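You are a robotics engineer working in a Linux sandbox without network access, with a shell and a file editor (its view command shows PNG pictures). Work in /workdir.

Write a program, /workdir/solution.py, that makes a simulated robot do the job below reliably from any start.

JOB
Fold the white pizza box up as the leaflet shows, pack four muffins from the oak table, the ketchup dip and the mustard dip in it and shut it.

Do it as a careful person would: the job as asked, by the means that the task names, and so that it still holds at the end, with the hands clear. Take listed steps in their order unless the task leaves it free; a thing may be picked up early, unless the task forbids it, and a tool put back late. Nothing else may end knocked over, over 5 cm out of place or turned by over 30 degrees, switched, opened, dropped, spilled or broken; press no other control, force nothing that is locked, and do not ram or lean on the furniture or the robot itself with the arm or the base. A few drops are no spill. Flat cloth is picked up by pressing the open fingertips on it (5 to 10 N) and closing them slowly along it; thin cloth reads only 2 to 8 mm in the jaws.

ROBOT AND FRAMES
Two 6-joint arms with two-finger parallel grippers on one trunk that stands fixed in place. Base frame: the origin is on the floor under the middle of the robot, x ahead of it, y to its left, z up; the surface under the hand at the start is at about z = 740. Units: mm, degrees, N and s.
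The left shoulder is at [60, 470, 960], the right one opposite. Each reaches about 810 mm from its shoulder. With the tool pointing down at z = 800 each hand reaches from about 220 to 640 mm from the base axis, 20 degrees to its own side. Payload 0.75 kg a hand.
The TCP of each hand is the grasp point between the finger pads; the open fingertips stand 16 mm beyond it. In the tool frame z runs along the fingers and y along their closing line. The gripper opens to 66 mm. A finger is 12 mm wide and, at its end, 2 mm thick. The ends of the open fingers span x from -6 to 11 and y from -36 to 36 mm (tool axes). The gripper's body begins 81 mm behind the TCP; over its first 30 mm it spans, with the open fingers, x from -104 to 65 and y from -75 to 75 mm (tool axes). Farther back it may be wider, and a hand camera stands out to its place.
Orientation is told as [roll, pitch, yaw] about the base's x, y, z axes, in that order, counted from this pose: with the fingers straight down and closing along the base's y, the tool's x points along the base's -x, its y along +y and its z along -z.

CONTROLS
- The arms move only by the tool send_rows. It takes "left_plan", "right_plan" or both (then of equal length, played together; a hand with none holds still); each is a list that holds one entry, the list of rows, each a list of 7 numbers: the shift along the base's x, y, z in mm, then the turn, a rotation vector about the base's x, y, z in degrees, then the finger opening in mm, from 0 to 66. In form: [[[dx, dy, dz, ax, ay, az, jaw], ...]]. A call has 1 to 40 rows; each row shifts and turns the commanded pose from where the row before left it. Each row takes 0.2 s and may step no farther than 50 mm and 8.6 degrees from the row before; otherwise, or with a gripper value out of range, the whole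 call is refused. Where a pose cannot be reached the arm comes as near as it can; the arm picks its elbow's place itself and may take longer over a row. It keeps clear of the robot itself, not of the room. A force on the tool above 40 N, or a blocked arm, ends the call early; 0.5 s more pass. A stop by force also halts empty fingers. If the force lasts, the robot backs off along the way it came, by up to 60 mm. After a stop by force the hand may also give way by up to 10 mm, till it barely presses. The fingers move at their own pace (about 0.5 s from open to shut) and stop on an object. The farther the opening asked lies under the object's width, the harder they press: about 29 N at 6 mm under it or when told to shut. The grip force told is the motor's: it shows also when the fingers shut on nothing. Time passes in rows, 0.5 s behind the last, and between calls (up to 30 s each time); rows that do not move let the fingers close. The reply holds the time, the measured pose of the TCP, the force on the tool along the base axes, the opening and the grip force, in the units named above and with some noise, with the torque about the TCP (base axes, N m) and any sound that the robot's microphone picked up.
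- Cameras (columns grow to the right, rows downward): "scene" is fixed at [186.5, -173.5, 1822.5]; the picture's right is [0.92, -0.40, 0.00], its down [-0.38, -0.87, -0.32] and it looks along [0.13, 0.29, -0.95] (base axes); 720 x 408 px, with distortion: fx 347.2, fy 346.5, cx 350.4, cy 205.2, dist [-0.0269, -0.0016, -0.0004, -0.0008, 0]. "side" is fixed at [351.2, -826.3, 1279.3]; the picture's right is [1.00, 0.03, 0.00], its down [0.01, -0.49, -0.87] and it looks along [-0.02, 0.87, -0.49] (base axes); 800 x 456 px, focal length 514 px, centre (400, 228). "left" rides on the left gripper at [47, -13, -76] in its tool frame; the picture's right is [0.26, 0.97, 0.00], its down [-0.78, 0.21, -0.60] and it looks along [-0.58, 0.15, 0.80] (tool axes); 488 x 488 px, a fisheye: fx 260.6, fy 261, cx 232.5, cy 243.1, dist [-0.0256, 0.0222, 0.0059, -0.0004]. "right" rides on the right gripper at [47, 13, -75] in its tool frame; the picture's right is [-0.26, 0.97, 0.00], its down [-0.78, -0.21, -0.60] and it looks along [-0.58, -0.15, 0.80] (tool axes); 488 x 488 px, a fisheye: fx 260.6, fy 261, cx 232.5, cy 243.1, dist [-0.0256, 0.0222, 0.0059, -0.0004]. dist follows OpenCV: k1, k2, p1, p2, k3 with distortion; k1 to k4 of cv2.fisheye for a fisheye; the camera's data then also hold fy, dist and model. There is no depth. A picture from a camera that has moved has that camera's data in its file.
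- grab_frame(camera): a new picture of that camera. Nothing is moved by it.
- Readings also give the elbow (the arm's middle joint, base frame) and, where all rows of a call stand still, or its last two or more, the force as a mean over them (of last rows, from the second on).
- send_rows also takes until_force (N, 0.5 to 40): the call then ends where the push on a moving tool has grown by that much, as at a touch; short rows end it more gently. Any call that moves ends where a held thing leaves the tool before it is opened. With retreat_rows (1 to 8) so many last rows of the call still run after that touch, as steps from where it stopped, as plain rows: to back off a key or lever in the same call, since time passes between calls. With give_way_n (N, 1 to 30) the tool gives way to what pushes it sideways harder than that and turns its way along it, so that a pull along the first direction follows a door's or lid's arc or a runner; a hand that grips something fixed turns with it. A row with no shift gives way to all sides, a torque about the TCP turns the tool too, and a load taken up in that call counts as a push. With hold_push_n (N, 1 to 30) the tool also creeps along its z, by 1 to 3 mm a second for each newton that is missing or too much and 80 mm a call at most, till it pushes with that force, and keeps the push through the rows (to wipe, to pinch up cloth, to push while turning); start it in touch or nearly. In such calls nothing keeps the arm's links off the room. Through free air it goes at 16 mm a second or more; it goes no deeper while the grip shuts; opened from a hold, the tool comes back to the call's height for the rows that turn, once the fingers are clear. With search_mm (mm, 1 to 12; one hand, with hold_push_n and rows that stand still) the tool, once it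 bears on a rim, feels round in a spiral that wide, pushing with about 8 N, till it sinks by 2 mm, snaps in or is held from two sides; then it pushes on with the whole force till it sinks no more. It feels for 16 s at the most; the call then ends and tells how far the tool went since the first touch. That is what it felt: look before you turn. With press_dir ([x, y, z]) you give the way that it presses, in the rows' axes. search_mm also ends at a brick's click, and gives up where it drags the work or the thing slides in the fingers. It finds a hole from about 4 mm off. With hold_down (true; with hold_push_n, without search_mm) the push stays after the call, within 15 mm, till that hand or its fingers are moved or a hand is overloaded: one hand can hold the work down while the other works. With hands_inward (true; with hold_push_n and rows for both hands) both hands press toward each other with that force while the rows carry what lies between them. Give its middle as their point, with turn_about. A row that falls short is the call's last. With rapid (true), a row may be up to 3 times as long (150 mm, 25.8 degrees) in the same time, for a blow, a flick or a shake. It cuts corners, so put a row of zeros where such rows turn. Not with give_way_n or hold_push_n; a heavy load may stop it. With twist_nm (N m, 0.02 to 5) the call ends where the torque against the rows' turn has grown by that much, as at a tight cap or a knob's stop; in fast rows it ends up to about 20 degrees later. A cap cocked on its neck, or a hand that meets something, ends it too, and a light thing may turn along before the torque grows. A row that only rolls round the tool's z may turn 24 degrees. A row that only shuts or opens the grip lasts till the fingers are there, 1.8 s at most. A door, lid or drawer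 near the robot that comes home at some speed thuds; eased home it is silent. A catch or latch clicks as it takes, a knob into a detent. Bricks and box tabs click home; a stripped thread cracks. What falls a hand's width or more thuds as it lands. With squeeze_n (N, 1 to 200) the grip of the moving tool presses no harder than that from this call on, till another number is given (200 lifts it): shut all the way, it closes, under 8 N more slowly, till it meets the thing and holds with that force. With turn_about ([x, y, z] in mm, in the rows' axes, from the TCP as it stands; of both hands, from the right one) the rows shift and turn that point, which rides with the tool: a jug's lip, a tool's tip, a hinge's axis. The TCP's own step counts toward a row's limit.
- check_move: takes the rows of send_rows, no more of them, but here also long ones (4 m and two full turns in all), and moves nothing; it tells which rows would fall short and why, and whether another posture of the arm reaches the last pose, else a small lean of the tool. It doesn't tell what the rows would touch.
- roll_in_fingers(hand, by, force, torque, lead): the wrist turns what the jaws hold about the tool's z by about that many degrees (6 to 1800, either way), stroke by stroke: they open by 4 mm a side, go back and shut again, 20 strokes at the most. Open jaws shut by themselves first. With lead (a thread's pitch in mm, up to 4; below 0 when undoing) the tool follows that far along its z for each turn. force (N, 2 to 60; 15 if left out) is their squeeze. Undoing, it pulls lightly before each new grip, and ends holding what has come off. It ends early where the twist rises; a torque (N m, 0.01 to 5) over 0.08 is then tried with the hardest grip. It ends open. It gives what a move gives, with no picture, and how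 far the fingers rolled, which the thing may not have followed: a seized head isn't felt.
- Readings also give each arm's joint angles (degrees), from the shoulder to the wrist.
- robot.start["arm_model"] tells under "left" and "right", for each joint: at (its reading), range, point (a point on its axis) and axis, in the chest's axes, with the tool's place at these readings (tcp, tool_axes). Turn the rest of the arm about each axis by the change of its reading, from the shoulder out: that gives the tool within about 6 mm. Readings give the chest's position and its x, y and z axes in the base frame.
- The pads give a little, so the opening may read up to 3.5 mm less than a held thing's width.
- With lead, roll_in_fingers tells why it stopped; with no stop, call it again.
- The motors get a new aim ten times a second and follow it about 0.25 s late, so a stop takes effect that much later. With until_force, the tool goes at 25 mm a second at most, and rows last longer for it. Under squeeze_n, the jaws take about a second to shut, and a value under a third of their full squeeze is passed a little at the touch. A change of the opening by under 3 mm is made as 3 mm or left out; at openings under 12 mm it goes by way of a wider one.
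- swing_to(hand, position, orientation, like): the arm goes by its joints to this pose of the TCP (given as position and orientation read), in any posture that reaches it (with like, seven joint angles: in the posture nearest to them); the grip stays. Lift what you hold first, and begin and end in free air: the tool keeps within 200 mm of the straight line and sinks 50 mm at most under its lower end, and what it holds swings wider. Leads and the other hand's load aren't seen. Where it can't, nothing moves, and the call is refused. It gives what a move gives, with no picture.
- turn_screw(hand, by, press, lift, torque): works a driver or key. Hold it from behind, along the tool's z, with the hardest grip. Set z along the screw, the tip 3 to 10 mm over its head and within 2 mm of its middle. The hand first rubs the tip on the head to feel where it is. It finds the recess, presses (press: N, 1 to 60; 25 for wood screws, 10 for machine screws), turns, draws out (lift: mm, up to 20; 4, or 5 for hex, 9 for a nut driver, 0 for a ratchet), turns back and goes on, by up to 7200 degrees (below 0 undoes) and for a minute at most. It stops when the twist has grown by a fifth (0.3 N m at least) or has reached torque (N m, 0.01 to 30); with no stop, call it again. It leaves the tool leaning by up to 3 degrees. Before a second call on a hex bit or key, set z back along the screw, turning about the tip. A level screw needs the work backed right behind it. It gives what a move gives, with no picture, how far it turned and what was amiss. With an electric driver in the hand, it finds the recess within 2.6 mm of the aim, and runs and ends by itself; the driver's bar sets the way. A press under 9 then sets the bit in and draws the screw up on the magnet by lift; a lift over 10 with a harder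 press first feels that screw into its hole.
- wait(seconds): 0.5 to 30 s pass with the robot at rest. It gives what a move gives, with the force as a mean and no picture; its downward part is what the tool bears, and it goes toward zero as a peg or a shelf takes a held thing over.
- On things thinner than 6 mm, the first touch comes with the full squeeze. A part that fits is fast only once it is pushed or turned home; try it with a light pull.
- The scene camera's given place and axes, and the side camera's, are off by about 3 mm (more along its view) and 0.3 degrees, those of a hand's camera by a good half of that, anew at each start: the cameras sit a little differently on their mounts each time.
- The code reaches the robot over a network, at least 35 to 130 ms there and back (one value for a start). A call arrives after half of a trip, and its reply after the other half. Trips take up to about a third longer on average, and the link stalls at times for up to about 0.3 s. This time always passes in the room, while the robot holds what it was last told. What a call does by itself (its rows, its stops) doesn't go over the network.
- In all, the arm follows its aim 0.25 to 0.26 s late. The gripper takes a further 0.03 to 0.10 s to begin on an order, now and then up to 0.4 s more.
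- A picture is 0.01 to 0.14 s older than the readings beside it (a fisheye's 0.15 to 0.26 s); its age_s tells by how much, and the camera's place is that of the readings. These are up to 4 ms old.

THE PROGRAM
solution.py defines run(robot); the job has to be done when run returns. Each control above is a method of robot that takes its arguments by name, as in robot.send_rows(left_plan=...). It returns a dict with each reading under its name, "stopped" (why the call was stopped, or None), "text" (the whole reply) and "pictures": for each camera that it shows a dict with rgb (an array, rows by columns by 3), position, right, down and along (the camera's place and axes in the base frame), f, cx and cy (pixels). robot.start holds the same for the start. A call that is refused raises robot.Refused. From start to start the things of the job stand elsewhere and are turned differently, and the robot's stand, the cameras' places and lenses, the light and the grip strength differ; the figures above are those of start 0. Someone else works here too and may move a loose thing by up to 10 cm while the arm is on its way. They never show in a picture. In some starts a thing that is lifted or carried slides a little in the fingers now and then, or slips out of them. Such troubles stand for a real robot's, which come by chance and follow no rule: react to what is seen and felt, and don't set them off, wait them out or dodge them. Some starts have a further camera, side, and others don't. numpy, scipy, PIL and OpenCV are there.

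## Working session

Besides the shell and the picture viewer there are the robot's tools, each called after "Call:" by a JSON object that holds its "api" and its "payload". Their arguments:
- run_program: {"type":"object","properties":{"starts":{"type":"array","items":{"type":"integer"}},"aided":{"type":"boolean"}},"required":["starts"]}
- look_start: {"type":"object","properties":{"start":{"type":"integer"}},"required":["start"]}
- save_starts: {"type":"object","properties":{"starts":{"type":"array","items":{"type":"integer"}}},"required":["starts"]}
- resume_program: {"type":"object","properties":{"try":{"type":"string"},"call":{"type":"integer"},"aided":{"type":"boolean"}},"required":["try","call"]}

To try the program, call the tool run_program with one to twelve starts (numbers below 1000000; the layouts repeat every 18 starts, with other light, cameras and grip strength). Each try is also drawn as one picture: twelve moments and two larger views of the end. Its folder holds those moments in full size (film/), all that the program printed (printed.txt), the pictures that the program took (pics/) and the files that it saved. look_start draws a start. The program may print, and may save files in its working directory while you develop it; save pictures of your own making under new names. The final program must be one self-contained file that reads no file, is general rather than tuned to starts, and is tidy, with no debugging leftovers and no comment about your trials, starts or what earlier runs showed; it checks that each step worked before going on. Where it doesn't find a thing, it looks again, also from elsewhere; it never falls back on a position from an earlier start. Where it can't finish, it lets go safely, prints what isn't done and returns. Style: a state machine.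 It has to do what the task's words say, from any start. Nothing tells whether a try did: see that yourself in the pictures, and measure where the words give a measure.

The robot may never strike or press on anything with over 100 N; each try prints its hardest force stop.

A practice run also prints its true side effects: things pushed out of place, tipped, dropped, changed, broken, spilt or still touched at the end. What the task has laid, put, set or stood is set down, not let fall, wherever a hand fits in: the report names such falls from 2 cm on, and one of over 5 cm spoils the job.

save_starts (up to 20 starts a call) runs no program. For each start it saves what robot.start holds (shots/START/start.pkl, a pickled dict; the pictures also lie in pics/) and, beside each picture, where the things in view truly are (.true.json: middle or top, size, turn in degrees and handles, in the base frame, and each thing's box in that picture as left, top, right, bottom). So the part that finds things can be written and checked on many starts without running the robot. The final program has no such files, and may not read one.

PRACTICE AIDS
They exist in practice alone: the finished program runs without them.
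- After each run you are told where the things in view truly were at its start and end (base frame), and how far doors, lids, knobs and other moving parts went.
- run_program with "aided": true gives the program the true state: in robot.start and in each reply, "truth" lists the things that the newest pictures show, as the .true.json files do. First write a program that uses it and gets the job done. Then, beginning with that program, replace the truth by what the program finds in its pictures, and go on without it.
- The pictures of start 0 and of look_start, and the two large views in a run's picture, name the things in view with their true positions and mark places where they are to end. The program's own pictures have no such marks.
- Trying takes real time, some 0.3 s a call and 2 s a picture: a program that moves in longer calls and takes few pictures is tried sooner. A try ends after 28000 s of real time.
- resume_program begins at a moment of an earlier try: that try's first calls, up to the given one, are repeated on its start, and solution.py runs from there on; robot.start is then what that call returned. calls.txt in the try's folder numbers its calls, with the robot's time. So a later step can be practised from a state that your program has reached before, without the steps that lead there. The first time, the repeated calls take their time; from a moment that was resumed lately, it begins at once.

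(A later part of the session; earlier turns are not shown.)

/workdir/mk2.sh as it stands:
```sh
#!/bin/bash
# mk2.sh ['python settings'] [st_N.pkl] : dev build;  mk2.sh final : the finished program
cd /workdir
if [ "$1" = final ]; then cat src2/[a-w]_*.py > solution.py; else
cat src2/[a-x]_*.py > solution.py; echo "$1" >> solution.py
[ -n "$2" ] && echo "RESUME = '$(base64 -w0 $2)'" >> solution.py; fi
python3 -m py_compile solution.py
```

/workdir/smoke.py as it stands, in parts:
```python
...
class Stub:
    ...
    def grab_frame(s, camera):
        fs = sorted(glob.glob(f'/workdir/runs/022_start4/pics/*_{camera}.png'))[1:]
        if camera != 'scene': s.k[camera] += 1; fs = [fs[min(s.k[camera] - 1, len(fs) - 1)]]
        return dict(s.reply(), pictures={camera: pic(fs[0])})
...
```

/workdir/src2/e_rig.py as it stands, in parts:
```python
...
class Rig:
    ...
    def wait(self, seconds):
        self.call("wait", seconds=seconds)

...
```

```bash
cd /workdir && cat src2/e_rig.py; cat lg.sh; ./mk2.sh 'VERBOSE=("SHUT","RECOVER")'
```

```text
# ------------------------------------------------------------------- motion

class Key(NamedTuple):
    """A pose of the fingertips, the jaws' opening there and the force that the fingertips exert."""
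    p: np.ndarray
    R: np.ndarray
    jaw: float
    push: np.ndarray = np.zeros(3)

    def moved(self, shift):
        return self._replace(p=self.p + shift)

    def at(self, z):
        return self._replace(p=vec(*self.p[:2], z))

    def backed(self, way):
        return self.moved(-way * self.R[:, 2])

    def opened(self, jaw):
        return self._replace(jaw=jaw)

    def pushing(self, force):
        return self._replace(push=force + np.zeros(3))


def frame(pointing, closing):
    """The tool's axes with the fingers along `pointing` and the jaws' line near `closing`."""
    z = unit(pointing)
    x = unit(np.cross(closing, z))
    return np.stack([x, np.cross(z, x), z], 1)


def tool(pointing, closing, camera):
    """The same, with the hand's camera on the side toward `camera`."""
    R = frame(pointing, closing)
    return R if R[:, 0] @ camera > 0 else R @ rz(180)


def leaning(heading, tilt):
    """The direction `tilt` degrees off straight down, toward `heading`."""
    return vec(sind(tilt) * cosd(heading), sind(tilt) * sind(heading), -cosd(tilt))


def steps(start, end, most):
    """Even steps that lead from `start` to `end`."""
    return np.linspace(start, end, int(abs(end - start) / most - 1e-6) + 2)[1:]


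class Rig:
    """Both arms and the cameras, behind the robot's calls."""

    def __init__(self, robot):
        self.robot = robot
        self.arms = [Arm(name, robot.start) for name in HANDS]
        self.scene_pose = None
        self.clicks = 0

    def call(self, control, **arguments):
        """Use one of the robot's controls. Returns why it was refused or cut short, if it was."""
        try:
            reply = getattr(self.robot, control)(**arguments)
        except self.robot.Refused as refusal:
            return str(refusal)
        for arm in self.arms:
            arm.read(reply)
        self.clicks += sum(line.count("click") for line in re.findall("heard.*", reply["text"]))
        short = re.search(".*out of reach.*", reply["text"])
        return reply["stopped"] or short and short.group()

    def look(self, arm=None):
        name = arm.name if arm else "scene"
        view = View(self.robot.grab_frame(camera=name)["pictures"][name], arm)
        if not arm and self.scene_pose:
            view.R, view.p = self.scene_pose
        return view

    def wait(self, seconds):
        self.call("wait", seconds=seconds)

    def allows(self, arm, key):
        """Whether a hand gets to a pose with room to the robot's own body, both as it truly is and as it is read."""
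        if not arm.reaches(key.p, key.R):
            return False
        poses = [(p - vec(6, 0, 6), R) for p, R in (key[:2], arm.links(arm.joints(key.p, key.R))[2:])]
        rows = [[*shift_between(a, b).tolist(), 66] for a, b in zip([arm.cmd, *poses], poses)]
        return "body" not in self.robot.check_move(**{arm.name + "_plan": [rows]})["text"]

    def swing(self, arm, key):
        """Go to a pose given outright, so that the command is known exactly from here on."""
        aim = arm.joints(key.p, key.R)
        check(aim is not None, f"the {arm.name} hand cannot reach {key.p.round()}")
        arm.restart(aim)
        p, R = arm.cmd
        if why := self.call("swing_to", hand=arm.name, position=(p - R @ TIP).tolist(),
                            orientation=Rotation.from_matrix(R @ DOWN).as_euler("xyz", degrees=True).tolist(),
                            like=np.insert(aim, 2, 0).tolist()):
            arm.restart(arm.q)
            raise Failed(why)

    def move(self, paths, speed, **options):
        """Take the fingertips in straight lines through keys, {arm: [key, ...]}, at so many mm a second."""
        aims = {arm: [] for arm in paths}
        last = {arm: (arm.aim, arm.jaw, arm.push) for arm in paths}
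        for keys in zip(*paths.values()):
            goals, count = {}, 1
            for arm, key in zip(paths, keys):
                q, (q0, _, push) = arm.joints(key.p, key.R), last[arm]
                check(q is not None, f"the {arm.name} hand cannot reach {key.p.round()}")
                goals[arm] = (q, key.jaw, key.push)
                count = max(count, np.linalg.norm(key.p - arm.pose(q0)[0]) / (0.2 * speed),
                            np.abs(q - q0).max() / min(7.0, 2 + 0.04 * speed), np.linalg.norm(key.push - push) / 4)
            for arm in paths:
                (qa, ja, fa), (qb, jb, fb) = last[arm], goals[arm]
                aims[arm] += [(arm.between(qa, qb, t), ja + t * (jb - ja), fa + t * (fb - fa))
                              for t in np.linspace(0, 1, int(np.ceil(count)) + 1)[1:]]
            last = goals
        self.play(aims, **options)

    def play(self, aims, carrying=False, **options):
        """Send joint aims, {arm: [(joints, jaw, push), ...]}, as rows."""
        rows, origins = {arm: [] for arm in aims}, []
        for index, step in enumerate(zip(*aims.values())):
            shifts = [arm.row(*aim) for arm, aim in zip(aims, step)]
            parts = int(max(max(np.linalg.norm(s[:3]) / 48, np.linalg.norm(s[3:6]) / 8.3) for s in shifts)) + 1
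            origins += [index] * parts
            for arm, s in zip(aims, shifts):
                rows[arm] += [[*(s[:6] / parts).tolist(), float(np.clip(s[6], 0, 66))]] * parts
        for done in range(0, len(origins), 40):
            plans = {arm.name + "_plan": [r[done:done + 40]] for arm, r in rows.items()}
            if why := self.call("send_rows", **plans, **options):
                for arm in aims:
                    arm.restart(arm.q)
                check("left the tool" in why and not carrying, why)
                last = origins[done + int(re.search(r"row (\d+)", why).group(1)) - 1]
                return self.play({arm: way[min(last + 1, len(way) - 1):] for arm, way in aims.items()}, **options)
#!/bin/bash
# lg.sh RUN [regex to keep] : brief log of a run
cd /workdir; for d in runs/$1*; do echo "## $d"; grep -E "${2:-^==|!!|STOP|>>|fit|packed|goal|END|UNTIL}" $d/log.txt | grep -v "stops so far" | cut -c1-${W:-170}; grep -v '^$' $d/printed.txt | tail -${P:-3} | cut -c1-250; done
```

Call:
{"api": "run_program", "payload": {"starts": [36008], "aided": true}}

```text
start 36008: the program ran to its end; ended at 1159 s after 567 calls; force stops 1, the hardest at 40 N; side effects: none; picture: runs/081_start36008/film.png
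truly, at the start (base frame, mm): white pizza box middle [405.0, -1.0, 741.0], turned 140.0 degrees; muffin middle [349.0, 233.0, 756.0], turned 25.0 degrees; white pizza box inside top [404.0, -2.0, 743.0], turned 140.0 degrees; muffin middle [549.0, 245.0, 756.0], turned 92.0 degrees; muffin middle [445.0, 265.0, 756.0], turned 67.0 degrees; muffin middle [242.0, 238.0, 756.0], turned -39.0 degrees; ketchup dip middle [500.0, -440.0, 755.0], turned -43.0 degrees; mustard dip middle [482.0, -595.0, 755.0], turned -84.0 degrees; white pizza box left back ear middle [419.0, -172.0, 741.0], turned to 0.0 degrees (shut 90.0, open 0.0); white pizza box left lid wing middle [331.0, -263.0, 741.0], turned to 0.0 degrees (shut 90.0, open 0.0); white pizza box back wall middle [325.0, -97.0, 741.0], turned to -0.0 degrees (shut 90.0, open 0.0); white pizza box lid middle [249.0, -190.0, 741.0], turned to 0.0 degrees (shut 90.0, open 0.0); white pizza box left side middle [498.0, -77.0, 741.0], turned to 0.0 degrees (shut 90.0, open 0.0); white pizza box right back ear middle [234.0, -19.0, 741.0], turned to 0.0 degrees (shut 90.0, open 0.0); white pizza box right lid wing middle [162.0, -123.0, 741.0], turned to 0.0 degrees (shut 90.0, open 0.0); white pizza box lid flap middle [175.0, -279.0, 741.0], turned to 0.0 degrees (shut 90.0, open 0.0)
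truly, at the end (base frame, mm): white pizza box middle [383.0, 20.0, 741.0], turned -177.0 degrees; muffin middle [330.0, -16.0, 759.0], turned 68.0 degrees; white pizza box inside top [383.0, 18.0, 743.0], turned -177.0 degrees; muffin middle [383.0, 56.0, 759.0], turned 99.0 degrees; muffin middle [435.0, 57.0, 759.0], turned 120.0 degrees; muffin middle [326.0, 53.0, 759.0], turned -44.0 degrees; ketchup dip middle [440.0, -9.0, 758.0], turned -44.0 degrees; mustard dip middle [386.0, -13.0, 758.0], turned -63.0 degrees
truly, parts that move: white pizza box left back ear turns from 90 (shut) to 0 (open) degrees: 0 at the start, -18 to 149.3 on the way, 89.5 at the end; white pizza box left lid wing turns from 90 (shut) to 0 (open) degrees: 0 at the start, 0 to 147.6 on the way, 88.2 at the end; white pizza box back wall turns from 90 (shut) to 0 (open) degrees: -0 at the start, -2.4 to 90.4 on the way, 87.8 at the end; white pizza box lid turns from 90 (shut) to 0 (open) degrees: 0 at the start, -3.5 to 93.4 on the way, 93.3 at the end; white pizza box left side turns from 90 (shut) to 0 (open) degrees: 0 at the start, 0 to 149.1 on the way, 89.7 at the end; white pizza box right back ear turns from 90 (shut) to 0 (open) degrees: 0 at the start, -30.4 to 148.8 on the way, 89.5 at the end; white pizza box right lid wing turns from 90 (shut) to 0 (open) degrees: 0 at the start, 0 to 147.8 on the way, 88.3 at the end; white pizza box lid flap turns from 90 (shut) to 0 (open) degrees: 0 at the start, -27.4 to 124.6 on the way, 86.5 at the end
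The box is folded, packed and shut.
```

```bash
cd /workdir && cp tmp/final_078.py solution.py; ./lg.sh 081 '^==|!!|STOP|>>|fit|packed|goal|END|pose' | cut -c1-200
```

```text
## runs/081_start36008
== CALIBRATE call 0 t 0 
 fit 3 [402.2 2.2 -39.6] d [-2.8 3.2 0.4] 353/438
 pose [403.8 3.6 -39.1] [405 -1 -40 0]
== SURVEY call 30 t 68 box [405 -1 -40 0]
 goal [403 10 0] [('muff', 345, 236), ('muff', 441, 269), ('muff', 545, 250), ('muff', 239, 241), ('ketc', 501, -434), ('must', 484, -589)]
== CLEAR call 36 t 72 
 goal [403 10 0] [('muff', 545, 250), ('muff', 239, 241), ('ketc', 501, -434), ('must', 484, -589), ('muff', 352, 300), ('muff', 441, 301)]
== ALIGN call 64 t 112 
 fit 72 [403.6 3.8 -39.1] d [-1.4 4.8 0.9] 154/154 181/187 231/407
 STOP 75 stopped in row 26 (right hand): the force on the tool passed its limit at 40 N (the readings are from after the stop); the commanded pose is now the m
!! FAILED 75 stopped in row 26 (right hand): the force on the tool passed its limit at 40 N (the readings are from after the stop); the commanded pose is now the measured
== RECOVER call 75 t 134 
 fit 84 [405 13.4 -17.4] d [-1 4.4 0.6] 434/438
== SURVEY call 84 t 147 
 goal [403 10 0] [('muff', 545, 250), ('muff', 239, 241), ('muff', 440, 300), ('muff', 351, 299), ('ketc', 501, -434), ('must', 484, -589)]
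== CLEAR call 87 t 148 
 goal [403 10 0] [('muff', 545, 250), ('muff', 239, 241), ('muff', 440, 300), ('muff', 351, 299), ('ketc', 501, -434), ('must', 484, -589)]
== ALIGN call 87 t 148 
 fit 95 [405 13.3 -17.3] d [-1 4.3 0.7] 181/183 193/196 340/355
 fit 107 [402.9 12.1 -8.3] d [-1.1 4.1 0.7] 175/176 185/187 312/320
 fit 119 [400.4 9.1 -2.7] d [-0.6 4.1 0.3] 177/178 199/204 307/323
 fit 131 [407.6 11.7 -0.8] d [-1.4 4.7 0.2] 175/176 201/204 323/341
 fit 143 [397.9 6 0 ] d [-1.1 5 0 ] 185/186 194/199 314/335
 fit 155 [405.4 12 -0 ] d [-1.6 5 -0 ] 176/176 202/206 326/341
== FAR_SIDE call 155 t 240 box [407 7 0 0]
 fit 163 [405.2 12.1 -0 ] d [-1.8 5.1 -0 ] sideF 0.6/0.3 188/190 116/116 398/418
 fit 179 [402.7 11.1 0.4] d [-1.3 4.1 0.4] sideF 88.3/88.8 earFf -17.9/-18.0 earFb -17.8/0.3 158/245 124/124 421/442
== NEAR_SIDE call 179 t 299 sideF=89 earFf=-18 box [404 7 0 0]
 fit 187 [402.9 10.9 0.5] d [-1.1 3.9 0.5] sideN 0.0/0.1 175/175 106/119 314/343
!! FAILED 193 the side slipped off the finger earFb=-18
== RECOVER call 193 t 319 
 fit 202 [404.7 10 0.2] d [-1.3 4 0.2] 453/456
== SURVEY call 202 t 334 
 goal [403 10 0] [('muff', 545, 250), ('muff', 239, 241), ('muff', 440, 300), ('muff', 351, 299), ('ketc', 501, -434), ('must', 484, -589)]
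== CLEAR call 205 t 336 
 goal [403 10 0] [('muff', 545, 250), ('muff', 239, 241), ('muff', 440, 300), ('muff', 351, 299), ('ketc', 501, -434), ('must', 484, -589)]
== ALIGN call 205 t 336 
 fit 213 [404.4 10.1 0.2] d [-1.6 4.1 0.2] 177/178 203/205 309/344
== NEAR_SIDE call 213 t 349 
 fit 221 [404.4 10.2 0.2] d [-1.6 4.2 0.2] sideN 0.9/1.3 173/173 103/115 310/339
 fit 237 [405.4 11.1 0.4] d [-1.6 4.1 0.4] sideN 87.6/87.9 earNf -14.8/-30.5 earNb -15.2/-14.9 171/172 194/196 268/331
== BACK_EARS call 237 t 408 earNb=-15 earNf=-30 sideN=88
 fit 245 [405.3 11.1 0.4] d [-1.7 4.1 0.4] 247/248 234/236 247/404
== FRONT_EARS call 263 t 513 earFb=89 earNb=89 earNf=-15 box [405 8 0 0]
 fit 271 [403.9 12.3 0.2] d [-1.1 4.3 0.2] 282/284 193/197 295/365
== FRONT call 289 t 620 earNf=89 sideN=91 earFf=89 box [403 6 0 0]
 fit 297 [402 10.7 0.1] d [-1 4.7 0.1] front 0.4/0.2 78/79 131/135 334/368
== ROLL call 306 t 654 front=42 sideN=88 box [403 4 -1 0]
 fit 311 [402 8.5 -0.3] d [-1 4.5 0.7] front 43.7/42.5 81/82 387/397
== TABS call 317 t 674 front=90 rim=70 inner=109
 >> 326 heard: click, click
== BACK call 333 t 700 rim=90 inner=90
 fit 341 [402.2 9.7 -0.6] d [-1.8 5.7 0.4] back -0.6/0.2 49/50 333/339 357/376
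 fit 356 [401.4 12 -0.5] d [-1.6 3 0.5] back 36.0/90.4 314/328 353/375
== WINGS call 356 t 765 back=90 lid=8 sideN=90 box [403 9 -1 0]
 fit 362 [384 21.6 -6 ] d [-2 2.6 -0 ] back 34.8/90.4 293/303 325/383
 fit 376 [384.4 21.9 5.7] d [-1.6 3.9 0.7] back 33.6/90.4 302/337 348/373
== FLAP call 384 t 875 wingF=148 lid=-2 wingN=148 flap=-13 inner=92 box [386 18 5 0]
 fit 390 [379.4 21.3 3.1] d [-1.6 3.3 0.1] back 32.6/90.4 318/324 327/369
== PACK call 398 t 913 wingF=88 lid=-1 flap=73 rim=88 box [381 18 3 0]
 fit 404 [379.6 22.5 3.4] d [-1.4 4.5 0.4] back 17.9/90.4 170/197 86/101 331/371
 fit 424 [379.4 21.8 3.3] d [-1.6 3.8 0.3] back 18.8/18.5 160/195 135/137 279/358
 fit 444 [379.5 22.5 3.3] d [-1.5 4.5 0.3] back 18.2/18.5 172/197 278/322 353/377
 fit 464 [379.1 23.4 3.3] d [-1.9 5.4 0.3] back 18.2/18.5 54/54 275/318 296/366
 fit 484 [379.3 23.3 3.2] d [-1.7 5.3 0.2] back 18.2/18.5 68/71 261/320 314/377
 fit 504 [379.5 22.5 3.2] d [-1.5 4.5 0.2] back 18.3/18.5 158/171 260/312 325/370
 packed [('ketc', 56, -33), ('must', 1, -32), ('muff', 54, 34), ('muff', 2, 35), ('muff', -55, -34), ('muff', -56, 36)]
== SHUT call 531 t 1086 back=18 wingN=88
 fit 539 [379.5 22.3 3.3] d [-1.5 4.3 0.3] back 18.2/18.5 lid -1.0/-1.3 181/204 275/323 351/376
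 fit 549 [380.2 23.1 3.4] d [-0.8 4.1 0.4] lid 65.5/65.4 129/149 217/245
 fit 554 [380.6 23.7 3.9] d [-1.4 4.7 0.9] lid 65.9/65.6 150/165 168/242
END 567 1159 s; real 810 [('muff', -53, -36, 16, 0), ('muff', 5, 32, 16, 0), ('muff', 57, 30, 16, 0), ('muff', -53, 33, 16, 0), ('ketc', 57, -37, 15, 0), ('must', 3, -37,
The box is folded, packed and shut.
```

```bash
cd /workdir && python3 - <<'E'
import glob,os
d='runs/080_start36008'
calls=[l.split() for l in open(d+'/calls.txt')]
files=sorted(glob.glob(d+'/pics/*.png'),key=lambda f:int(os.path.basename(f).split('_')[0]))
files=[f for f in files if not os.path.basename(f).startswith('000')]
g=[c for c in calls if c[3]=='grab_frame']
print(len(g),len(files))
it=iter(files)
out='';prev=0
for c in calls:
    t=float(c[1]); k=c[3]
    if k=='grab_frame':
        b=os.path.basename(next(it))[:-4]; out+=' '+b.split('_')[0].lstrip('0')+b.split('_')[1][0].upper()+' '
    elif k=='wait': out+='W' if t-prev>5 else 'w'
    else: out+={'send_rows':'.','swing_to':'s','check_move':'c'}[k]
    if int(c[0])%50==0: out+='\n[%s t=%.0f] '%(c[0],t)
    prev=t
print(out)
E
```

```text
189 189
ss 3S . 5L . 8L . 11L . 13L . 16L . 18L .. 22R . 25R . 28R . 30R . 33R . 36R . 38S ss 41S cccc.sw 50L c.sw 56L ....
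[50 t=91] ..w 66L .c.sw 73L ......w 83L ..s.sw 92L  93R  94S .....s.sw 106L  107R  108S ......ss 118S ss
[100 t=161]  121S .s.sw 128L  129R  130S .....s.sw 141L  142R  143S ......ss 153S ss 156S .s.sw 163L  164R  165S .....s.sw
[150 t=234]  176L  177R  178S .....s.sw 189L  190R  191S .....s.sw 202L  203R  204S .....s.sw 215L  216R  217S .s.sw 223L  224R  225S ...
[200 t=294] ......W..w 241L  242R  243S .s.sw 249L  250R  251S ............ss 267S ss 270S .s.sw 276L  277R  278S .s.
[250 t=393] sw 284L  285R  286S .........W..w 302L  303R  304S .s.sw 310L  311R  312S ...s...W..s....W...s.
[300 t=561] sw 338L  339R  340S ...s...W..s....W...s.sw 366L  367R  368S ..........sw 381L  382S .....
[350 t=714] ..s.........s.....s.sw 411L  412R  413S ........W..sw 428R  429S .s.w 434R  435S .s..
[400 t=824] ..W..s.w 449R  450S .s....W..s.w 464R  465S .s...W...sw 477L  478R  479S c.sw 484R ......w
[450 t=983]  492R ..sw 497L  498R  499S c.sw 504R ......w 512R ..sw 517L  518R  519S c.sw 524L ......w 532L ..sw 537L  538R  539S c.
[500 t=1053] sw 544L ......w 552L ..sw 557L  558R  559S c.sw 564L ......w 572L ..sw 577L  578R  579S cccccccccccc
[550 t=1103] cc.sw 597L ......w 605L ..s.sw 612L  613R  614S .......w 623L  624S ..w 628L  629S ...W...sw 639L  640S .
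[600 t=1199] .....ss 649S ss 652S .sw 656L  657R  658S .....sw 666L  667S .s.sw 673L  674R  675S .......w 684L  685S ..w 689L  690S .
[650 t=1278] .....ss 699S ss 702S .sw 706L  707S .s.sw 713L  714R  715S .......w 724L  725S ..w 729L  730S ......ss 739S ss
[700 t=1358]  742S .sw 746L  747R  748S .....sw 756L  757S .s.sw 763L  764R  765S .......w 774L  775S ..w 779L  780S ...W...sw 790L  791S 
[750 t=1452] ......ss 800S ss 803S .sw 807L  808R  809S .....sw 817L  818S .s.sw 824L  825R  826S .......w 835L  836S ..w 840L  841S 
[800 t=1530] ...W...sw 851L  852S ......
```

```bash
cd /workdir && P=runs/080_start36008/pics; python3 - <<'E'
import cv2,numpy as np
P='/workdir/runs/080_start36008/pics/'
ims=[]
for f in ['612_left','613_right','614_scene','623_left','624_scene','628_left','629_scene','639_left','640_scene','649_scene','656_left','657_right']:
    im=cv2.imread(P+f+'.png')
    if 'scene' in f: im=cv2.resize(im[80:280,190:390],(400,400),interpolation=cv2.INTER_CUBIC)
    else: im=cv2.resize(im,(400,400),interpolation=cv2.INTER_AREA)
    cv2.putText(im,f,(3,14),0,0.5,(0,255,255),1); ims.append(im)
cv2.imwrite('/workdir/tmp/m.png',np.vstack([np.hstack(ims[i:i+4]) for i in (0,4,8)]))
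E
```

```text
(no output)
```

View /workdir/tmp/m.png

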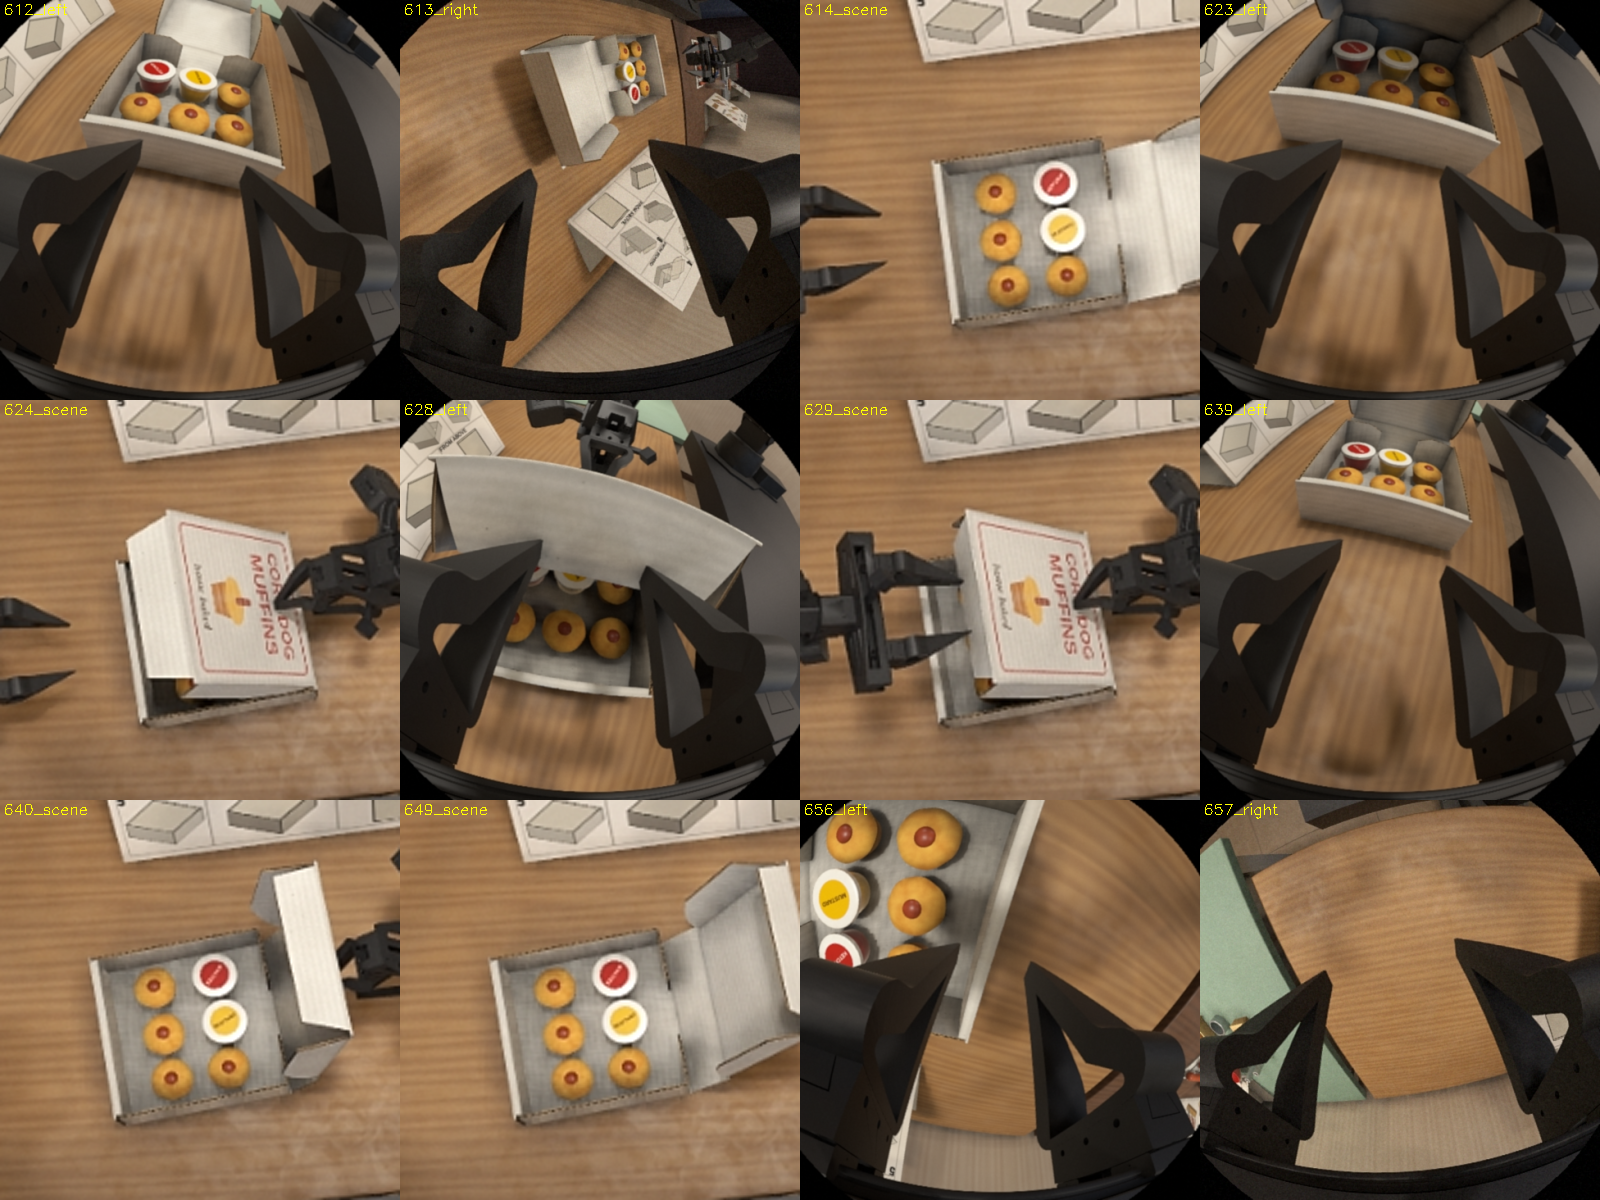

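```bash
cd /workdir && cat src2/f_keys.py; ls runs/081_start36008/pics/*.png | sed 's/.*\///' | sort -n | tail -12 | tr '\n' ' '; ./lg.sh 081 '.' | sed -n '/== SHUT/,$p' | cut -c1-200
```

```text
# ------------------------------------------ hand poses, in the box's frame

TOUCH = 1.0                                    # the pads touch this far ahead of the fingertips
WALL = 93.3                                    # the middle of the doubled front wall


def resting(arm, x, y, lean=27, jaw=50):
    """Both open fingertips on the flat card, the hand leaning back to its own side."""
    return Key(vec(x, y, 1.2 + 5.5 * sind(lean)), tool(leaning(90 * arm.sign, lean), X, -arm.sign * Y), jaw)


def prodding(y, z, lean, push=(0, 0), jaw=0):
    """The right hand's fingertips in the box's middle plane, pointing toward the front wall."""
    return Key(vec(0, y, z), tool(leaning(90, lean), vec(0, cosd(lean), sind(lean)), -X), jaw, vec(0, *push))


def pegging(y, z, push=(0, 0)):
    """The left hand's open fingertips side by side, reaching in low over the front wall."""
    return Key(vec(0, y, z), tool(leaning(-90, 60), X, UP), 50, vec(0, *push))


def on_flap(rise, angle, force=0):
    """Those fingertips on the flap, bent to this angle, of a lid that stands `rise` degrees open."""
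    hinge, R = vec(-96.6, 55.3) + rz(rise)[:2, :2] @ (183.4, 0), rz(rise - angle)[:2, :2]
    return pegging(*(hinge + R @ (33, 3.5)), R @ (0, -force))


def front_pad(y, z, tilt, jaw, inward=0.0, upward=0.0):
    """The left hand's jaws across the front wall's crease, with the outer fingertip at y and z."""
    out = Y * cosd(tilt) - UP * sind(tilt)
    return Key(vec(0, y, z + TOUCH) - out * jaw / 2, tool(leaning(-90, tilt), out, -X), jaw, vec(0, -inward, upward))


def inner_pad(y, z, tilt, jaw, inward=0.0, upward=0.0):
    """The same, with the inner fingertip there."""
    return front_pad(y + jaw * cosd(tilt), z - jaw * sind(tilt), tilt, jaw, inward, upward)


def on_wall(z, jaw=0, tilt=0):
    """The left hand's jaws about the front wall, with the box tipped forward by `tilt`."""
    R, pivot = rx(-tilt), vec(0, 98, -CARD)
    return Key(pivot + R @ (vec(0, WALL, z) - pivot), R @ tool(-UP, Y, -X), jaw)


def under_lid(angle, radius):
    """The right hand's shut fingertips under the lid, at that angle and distance from the back crease."""
    return prodding(-96.6 - radius * cosd(angle), radius * sind(angle) - 1.5, 68)


def cupping(rise, force=0, jaw=66, way=None):
    """One right fingertip behind the back wall and one `way` up the lid, which stands `rise` degrees open."""
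    lean = np.clip(rise + 5, 50, 68)
    if way is None:
        way = min((jaw * cosd(lean) - 2 + 2.5 * sind(rise)) / cosd(rise), 60)
    p = vec(-96.6, 55.3) + rz(rise)[:2, :2] @ (way, 2.5) - vec(cosd(lean), sind(lean)) * jaw / 2
    return prodding(*p, lean, (force * sind(rise), -force * cosd(rise)), jaw)


class Side:
    """A side wall (s = 1: the far one) as a hand that leans toward its own side works it at this y."""
    DEPTH = 57.3

    def __init__(self, s, y, lean):
        self.point, self.out, self.along, self.lean = vec(91.5 * s, y, 0), s * X, s * Y, lean

    def pad(self, r, z, tilt, jaw, inward=0.0, upward=0.0):
        """The low corner of the outer finger's pad r out from the crease and z above the card."""
        out, up = self.out * cosd(tilt) - UP * sind(tilt), UP * cosd(tilt) + self.out * sind(tilt)
        R = tool(-up * cosd(self.lean) - self.along * sind(self.lean), out, self.along)
        p = self.point + r * self.out + (z + TOUCH) * UP - out * jaw / 2 + up * 5.5 * sind(self.lean)
        return Key(p, R, jaw, upward * UP - inward * self.out)

    def landing(self, gap, z, inward=0.0, upward=0.0):
        """That pad upright, `gap` outside the flat wall's free edge."""
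        return self.pad(self.DEPTH + gap, z, 5, 60, inward, upward)

    def lifting(self, angle, force):
        """That pad pressed against the wall's free edge, which it has raised to this angle."""
        c, s = cosd(angle), sind(angle)
        return self.pad(self.DEPTH * c, self.DEPTH * s - 3, 5, 60, force * c + 3 * s, min(angle - 3, 3) * c - force * s)

    def sweeping(self, angle, force):
        """That pad behind the wall, which it holds at this angle."""
        slope = max(angle, 80)
        r = self.DEPTH * cosd(angle) + 1.5 * sind(angle) - 11 * cosd(slope)
        z = self.DEPTH * sind(angle) - 1.5 * cosd(angle) - 11 * sind(slope) - 1.5
        tilt, jaw = np.interp(angle, (15, 40), (5, 10)), np.interp(angle, (80, 100), (60, 30))
        return self.pad(r, max(z, -1.0), tilt, jaw, force * sind(slope), force * cosd(slope))


def pinching(name, angles, point, pointing, camera, lean=(0, 0, 0)):
    """Shut jaws on a panel; the point and the two directions are given on the flat blank."""
    R, t = (part[list(PANELS).index(name)] for part in Box((0, 0, 0), angles).frames())
    down = R @ pointing + lean
    down -= (down @ R[:, 2]) * R[:, 2]
    return Key(R @ vec(*point, -CARD / 2) + t - FLOOR * UP, tool(down, R[:, 2], R @ camera), 0)
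541_scene.png 559_left.png 567_left.png 574_left.png 575_right.png 576_scene.png 585_left.png 586_scene.png 590_left.png 591_scene.png 601_left.png 602_scene.png == SHUT call 531 t 1086 back=18 wingN=88
 532 L1584 r [-0 -420 230] off [-0.3 -0.6 1.5] w59.5 f0 F[1 -1 1] 
 534 L1585 l [-0 150 110] off [0.1 0.8 -1.5] w50.0 f0 F[2 -2 3] 
 536 L1586 
 fit 539 [379.5 22.3 3.3] d [-1.5 4.3 0.3] back 18.2/18.5 lid -1.0/-1.3 181/204 275/323 351/376
 540 L1587 l [-0 90 69] off [-0.7 -0 -1.8] w50.0 f0 F[-6 4 2] 
 541 L1587 l [-0 90 63] off [0.1 -1.8 0.9] w50.0 f0 F[3 -3 21] 
 542 L1588 r [-0 -380 100] off [0.5 -1.6 -0.5] w0.0 f26 F[-3 0 3] 
 543 L1589 r [-0 -109 138] off [1.5 -1.5 -2.4] w0.0 f26 F[-6 -6 3] lid=5
 544 L1591 r [-0 -86 75] off [1.1 -1.9 -1.5] w66.0 f0 F[-5 -7 6] back=90 lid=26
 545 L1592 r [-0 -77 52] off [-1 -0.2 -0.6] w66.0 f0 F[-7 -6 6] 
 546 L1593 l [0 170 80] off [2.9 -0.8 -0.6] w50.0 f0 F[5 -3 -6] lid=65
 547 L1612 
 fit 549 [380.2 23.1 3.4] d [-0.8 4.1 0.4] lid 65.5/65.4 129/149 217/245
 550 L1615 l [-0 100 118] off [-0 -0.3 -2.6] w50.0 f0 F[-7 5 3] 
 551 L1616 l [0 75 99] off [0.7 1.9 -1.4] w50.0 f0 F[-6 8 4] flap=110
 552 L1617 
 fit 554 [380.6 23.7 3.9] d [-1.4 4.7 0.9] lid 65.9/65.6 150/165 168/242
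 555 L1596 l [-0 84 66] off [0.3 2 -1.8] w50.0 f0 F[1 1 4] r [0 -77 36] off [0.8 -0.9 1.1] w66.0 f0 F[-8 -7 10] back=87 flap=102 box [383 20 3 0]
 556 L1598 l [-0 72 110] off [-1.3 0.8 -2 ] w50.0 f0 F[-6 6 3] lid=89 flap=90
 557 L1599 l [-0 74 63] off [-0.8 -0.2 -1.8] w50.3 f1 F[1 -0 11] r [0 -77 33] off [-0 -1.3 -1.1] w66.0 f0 F[-8 -5 5] flap=87
 558 L1601 
 559 L1602 r [-0 -137 93] off [0.8 -0 -0.9] w66.0 f0 F[8 4 -5] lid=93
 560 L1603 l [-0 230 110] off [-0.9 -1.4 0.8] w50.0 f0 F[2 -1 2] 
 561 L1569 l [-0 230 110] off [-1.3 -0.3 0.4] w50.0 f0 F[2 -2 2] 
 563 L1569 
END 567 1159 s; real 810 [('muff', -53, -36, 16, 0), ('muff', 5, 32, 16, 0), ('muff', 57, 30, 16, 0), ('muff', -53, 33, 16, 0), ('ketc', 57, -37, 15, 0), ('must', 3, -37,
The box is folded, packed and shut.
```

```bash
cd /workdir && python3 - <<'E'
import cv2,numpy as np
A='/workdir/runs/080_start36008/pics/';B='/workdir/runs/081_start36008/pics/'
ims=[]
for P,fs in ((A,['614_scene','613_right','624_scene','623_left']),(B,['576_scene','575_right','586_scene','585_left'])):
  for f in fs:
    im=cv2.imread(P+f+'.png')
    if f in('614_scene','576_scene'): im=cv2.resize(im[80:300,240:460],(480,480),interpolation=cv2.INTER_CUBIC)
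    elif 'scene' in f: im=cv2.resize(im[115:255,235:375],(480,480),interpolation=cv2.INTER_CUBIC)
    elif 'right' in f: im=cv2.resize(im[10:230,130:350],(480,480),interpolation=cv2.INTER_CUBIC)
    else: im=cv2.resize(im[0:330,70:400],(480,480),interpolation=cv2.INTER_CUBIC)
    cv2.putText(im,f,(3,14),0,0.5,(0,255,255),1); ims.append(im)
cv2.imwrite('/workdir/tmp/m.png',np.vstack([np.hstack(ims[i:i+4]) for i in (0,4)]))
E
sed -n 575,600p runs/080_start36008/calls.txt | tr '\n' ';'; echo; sed -n 532,561p runs/081_start36008/calls.txt | tr '\n' ';'
```

```text
575 1138.0 s send_rows;576 1139.9 s send_rows;577 1145.5 s send_rows;578 1148.2 s send_rows;579 1151.8 s send_rows;580 1154.7 s send_rows;581 1155.8 s wait;582 1156.0 s grab_frame;583 1156.1 s grab_frame;584 1159.3 s send_rows;585 1161.7 s send_rows;586 1162.9 s wait;587 1163.0 s grab_frame;588 1163.1 s grab_frame;589 1170.1 s send_rows;590 1172.8 s send_rows;591 1176.5 s send_rows;592 1187.1 s wait;593 1189.5 s send_rows;594 1194.0 s send_rows;595 1195.4 s send_rows;596 1196.3 s swing_to;597 1197.4 s wait;598 1197.6 s grab_frame;599 1197.7 s grab_frame;600 1199.2 s send_rows;
532 1087.2 s send_rows;533 1088.1 s swing_to;534 1093.8 s send_rows;535 1094.7 s swing_to;536 1095.8 s wait;537 1096.0 s grab_frame;538 1096.1 s grab_frame;539 1096.2 s grab_frame;540 1097.7 s send_rows;541 1099.5 s send_rows;542 1101.4 s send_rows;543 1107.0 s send_rows;544 1109.7 s send_rows;545 1113.3 s send_rows;546 1116.2 s send_rows;547 1117.3 s wait;548 1117.5 s grab_frame;549 1117.6 s grab_frame;550 1119.9 s send_rows;551 1122.3 s send_rows;552 1123.5 s wait;553 1123.6 s grab_frame;554 1123.7 s grab_frame;555 1126.8 s send_rows;556 1129.5 s send_rows;557 1133.3 s send_rows;558 1144.0 s wait;559 1146.4 s send_rows;560 1150.8 s send_rows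;561 1152.3 s send_rows;
```

View /workdir/tmp/m.png

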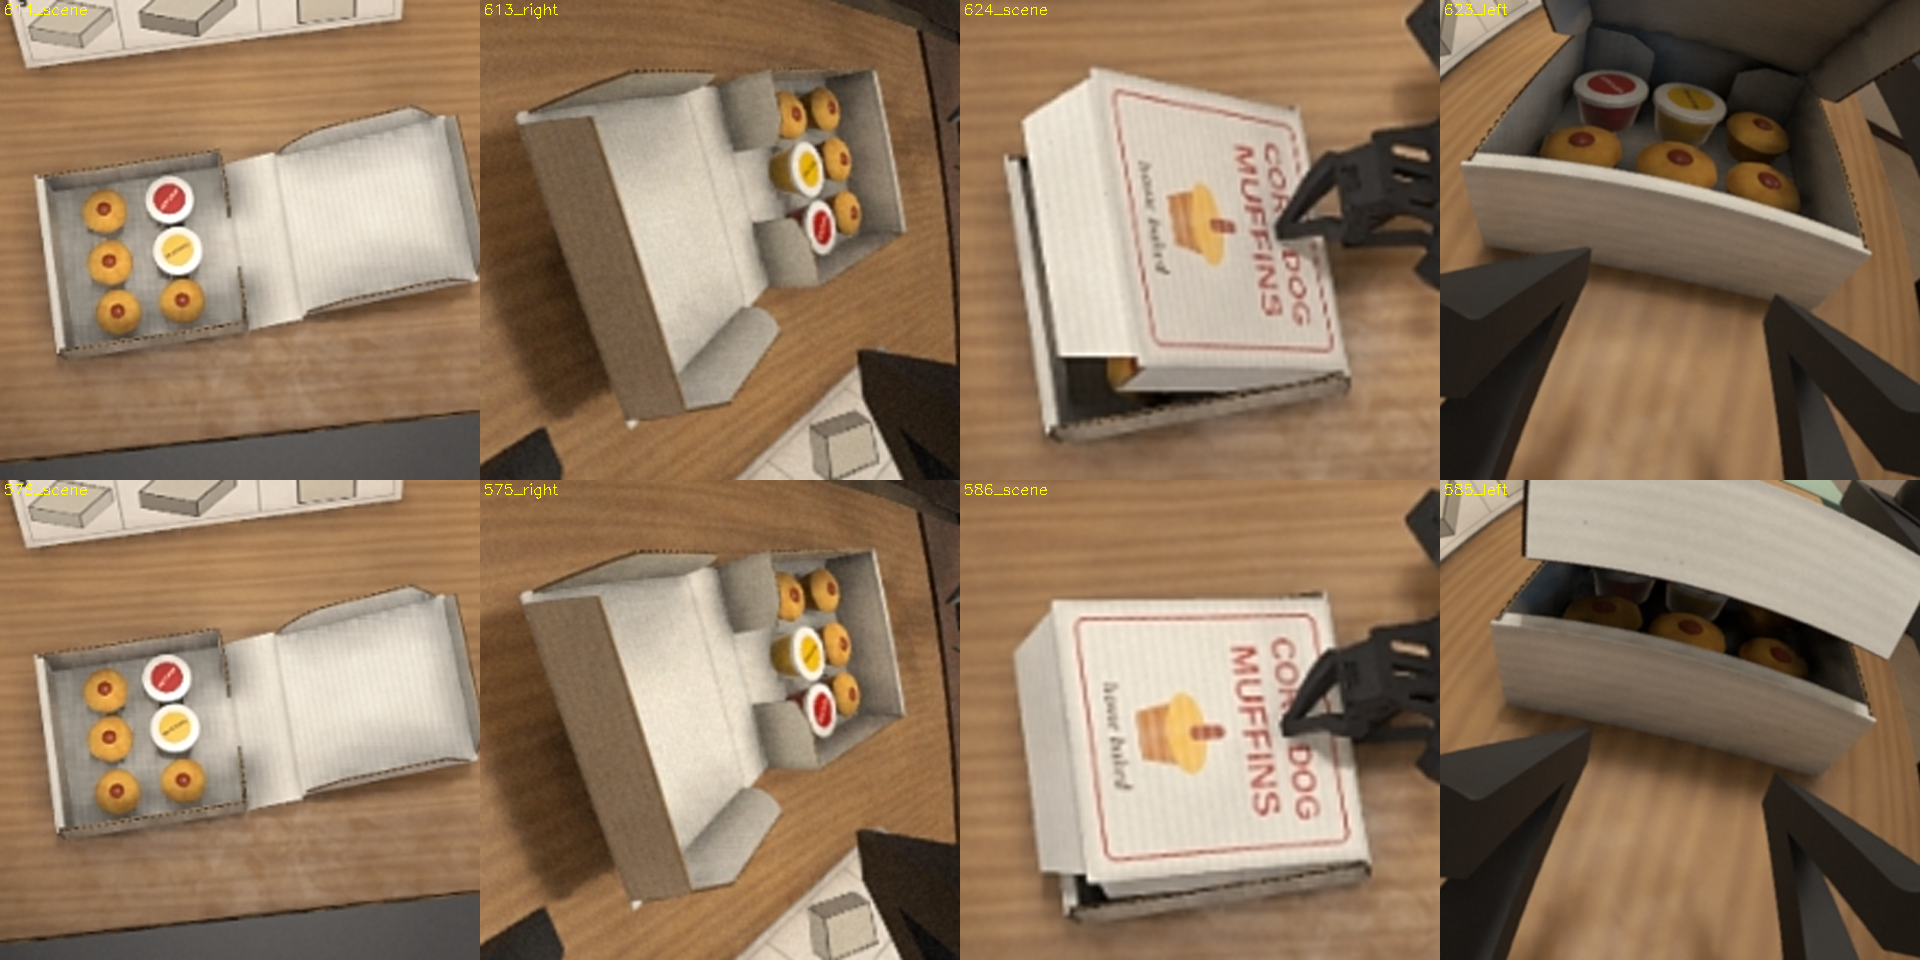

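```bash
cd /workdir && cat > solution.py <<'E'
def run(robot):
    seen = {}
    def note(r):
        for t in r.get('truth') or []:
            if 'now' in t: seen[t['name'][16:]] = t['now']
            elif t['name'] == 'white pizza box': seen['box'] = (t['centre'], t['yaw'], t['tilt'])
    note(robot.start)
    for c in ('scene', 'left', 'right', 'side'):
        try: note(robot.grab_frame(camera=c))
        except robot.Refused as e: print(c, e)
    print(seen)
    r = robot.wait(seconds=1)
    print({k: r[k] for k in r if 'force' in k or 'position' in k})
E
```

```text
(no output)
```

Call:
{"api": "resume_program", "payload": {"try": "080_start36008", "call": 579, "aided": true}}

```text
start 36008: the program ran to its end; ended at 1154 s after 5 calls; force stops 0; side effects: sale box roll is still touched; sale box lid is still touched; picture: runs/082_start36008/film.png
truly, at the start (base frame, mm): white pizza box middle [405.0, -1.0, 741.0], turned 140.0 degrees; muffin middle [349.0, 233.0, 756.0], turned 25.0 degrees; white pizza box inside top [404.0, -2.0, 743.0], turned 140.0 degrees; muffin middle [549.0, 245.0, 756.0], turned 92.0 degrees; muffin middle [445.0, 265.0, 756.0], turned 67.0 degrees; muffin middle [242.0, 238.0, 756.0], turned -39.0 degrees; ketchup dip middle [500.0, -440.0, 755.0], turned -43.0 degrees; mustard dip middle [482.0, -595.0, 755.0], turned -84.0 degrees; white pizza box left back ear middle [419.0, -172.0, 741.0], turned to 0.0 degrees (shut 90.0, open 0.0); white pizza box left lid wing middle [331.0, -263.0, 741.0], turned to 0.0 degrees (shut 90.0, open 0.0); white pizza box back wall middle [325.0, -97.0, 741.0], turned to -0.0 degrees (shut 90.0, open 0.0); white pizza box lid middle [249.0, -190.0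, 741.0], turned to 0.0 degrees (shut 90.0, open 0.0); white pizza box left side middle [498.0, -77.0, 741.0], turned to 0.0 degrees (shut 90.0, open 0.0); white pizza box right back ear middle [234.0, -19.0, 741.0], turned to 0.0 degrees (shut 90.0, open 0.0); white pizza box right lid wing middle [162.0, -123.0, 741.0], turned to 0.0 degrees (shut 90.0, open 0.0); white pizza box lid flap middle [175.0, -279.0, 741.0], turned to 0.0 degrees (shut 90.0, open 0.0)
truly, at the end (base frame, mm): white pizza box middle [384.0, 27.0, 741.0], turned -175.0 degrees; muffin middle [333.0, -9.0, 759.0], turned 62.0 degrees; white pizza box inside top [384.0, 26.0, 743.0], turned -175.0 degrees; muffin middle [380.0, 63.0, 759.0], turned 101.0 degrees; muffin middle [436.0, 67.0, 759.0], turned 121.0 degrees; muffin middle [326.0, 57.0, 759.0], turned -42.0 degrees; ketchup dip middle [441.0, -4.0, 758.0], turned -41.0 degrees; mustard dip middle [385.0, -9.0, 758.0], turned -63.0 degrees; white pizza box wall top middle [377.0, 120.0, 798.0], turned to 93.8 degrees (shut 90.0, open 0.0); white pizza box front wall middle [376.0, 123.0, 770.0], turned to 90.4 degrees (shut 90.0, open 0.0); white pizza box inner wall middle [377.0, 116.0, 770.0], turned to 85.5 degrees (shut 90.0, open 0.0); white pizza box back wall middle [392.0, -68.0, 770.0], turned to 91.1 degrees (shut 90.0, open 0.0); white pizza box lid middle [388.0, -10.0, 870.0], turned to 37.9 degrees (shut 90.0, open 0.0); white pizza box left back ear middle [454.0, -51.0, 770.0], turned to 108.8 degrees (shut 90.0, open 0.0); white pizza box right back ear middle [328.0, -61.0, 770.0], turned to 108.7 degrees (shut 90.0, open 0.0); white pizza box left lid wing middle [474.0, 17.0, 858.0], turned to 85.8 degrees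 (shut 90.0, open 0.0)
truly, parts that move: white pizza box left back ear turns from 90 (shut) to 0 (open) degrees: 0 at the start, -24.9 to 149.5 on the way, 108.8 at the end; white pizza box left lid wing turns from 90 (shut) to 0 (open) degrees: 0 at the start, 0 to 147.5 on the way, 85.8 at the end; white pizza box back wall turns from 90 (shut) to 0 (open) degrees: -0 at the start, -1.3 to 91.1 on the way, 91.1 at the end; white pizza box lid turns from 90 (shut) to 0 (open) degrees: 0 at the start, -3.1 to 38.2 on the way, 37.9 at the end; white pizza box left side turns from 90 (shut) to 0 (open) degrees: 0 at the start, 0 to 152.3 on the way, 91 at the end; white pizza box right back ear turns from 90 (shut) to 0 (open) degrees: 0 at the start, -29.4 to 149.3 on the way, 108.7 at the end; white pizza box right lid wing turns from 90 (shut) to 0 (open) degrees: 0 at the start, 0 to 147.5 on the way, 88.1 at the end; white pizza box lid flap turns from 90 (shut) to 0 (open) degrees: 0 at the start, -28.2 to 124.5 on the way, 73.2 at the end
{'box': ([384.0, 27.0, 741.0], -175.0, 0), 'wall top': 93.3, 'front wall': 90.4, 'inner wall': 86.0, 'back wall': 90.9, 'right front ear': 90.1, 'lid': 38.1, 'left front ear': 90.1, 'left back ear': 102.6, 'right back ear': 102.5, 'left lid wing': 86.8}
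{'left_position': [372.7, 125.4, 807.7], 'left_force': [-1.1, 2.0, 21.5], 'left_mean force': [-0.52, 1.09, 20.29], 'left_finger_force': 0.0, 'right_position': [380.8, -62.2, 816.3], 'right_force': [-12.3, -20.2, 23.3], 'right_mean force': [-12.83, -19.83, 24.54], 'right_finger_force': 0.1, 'chest position': [-0.6, -0.3, 960.0]}
```

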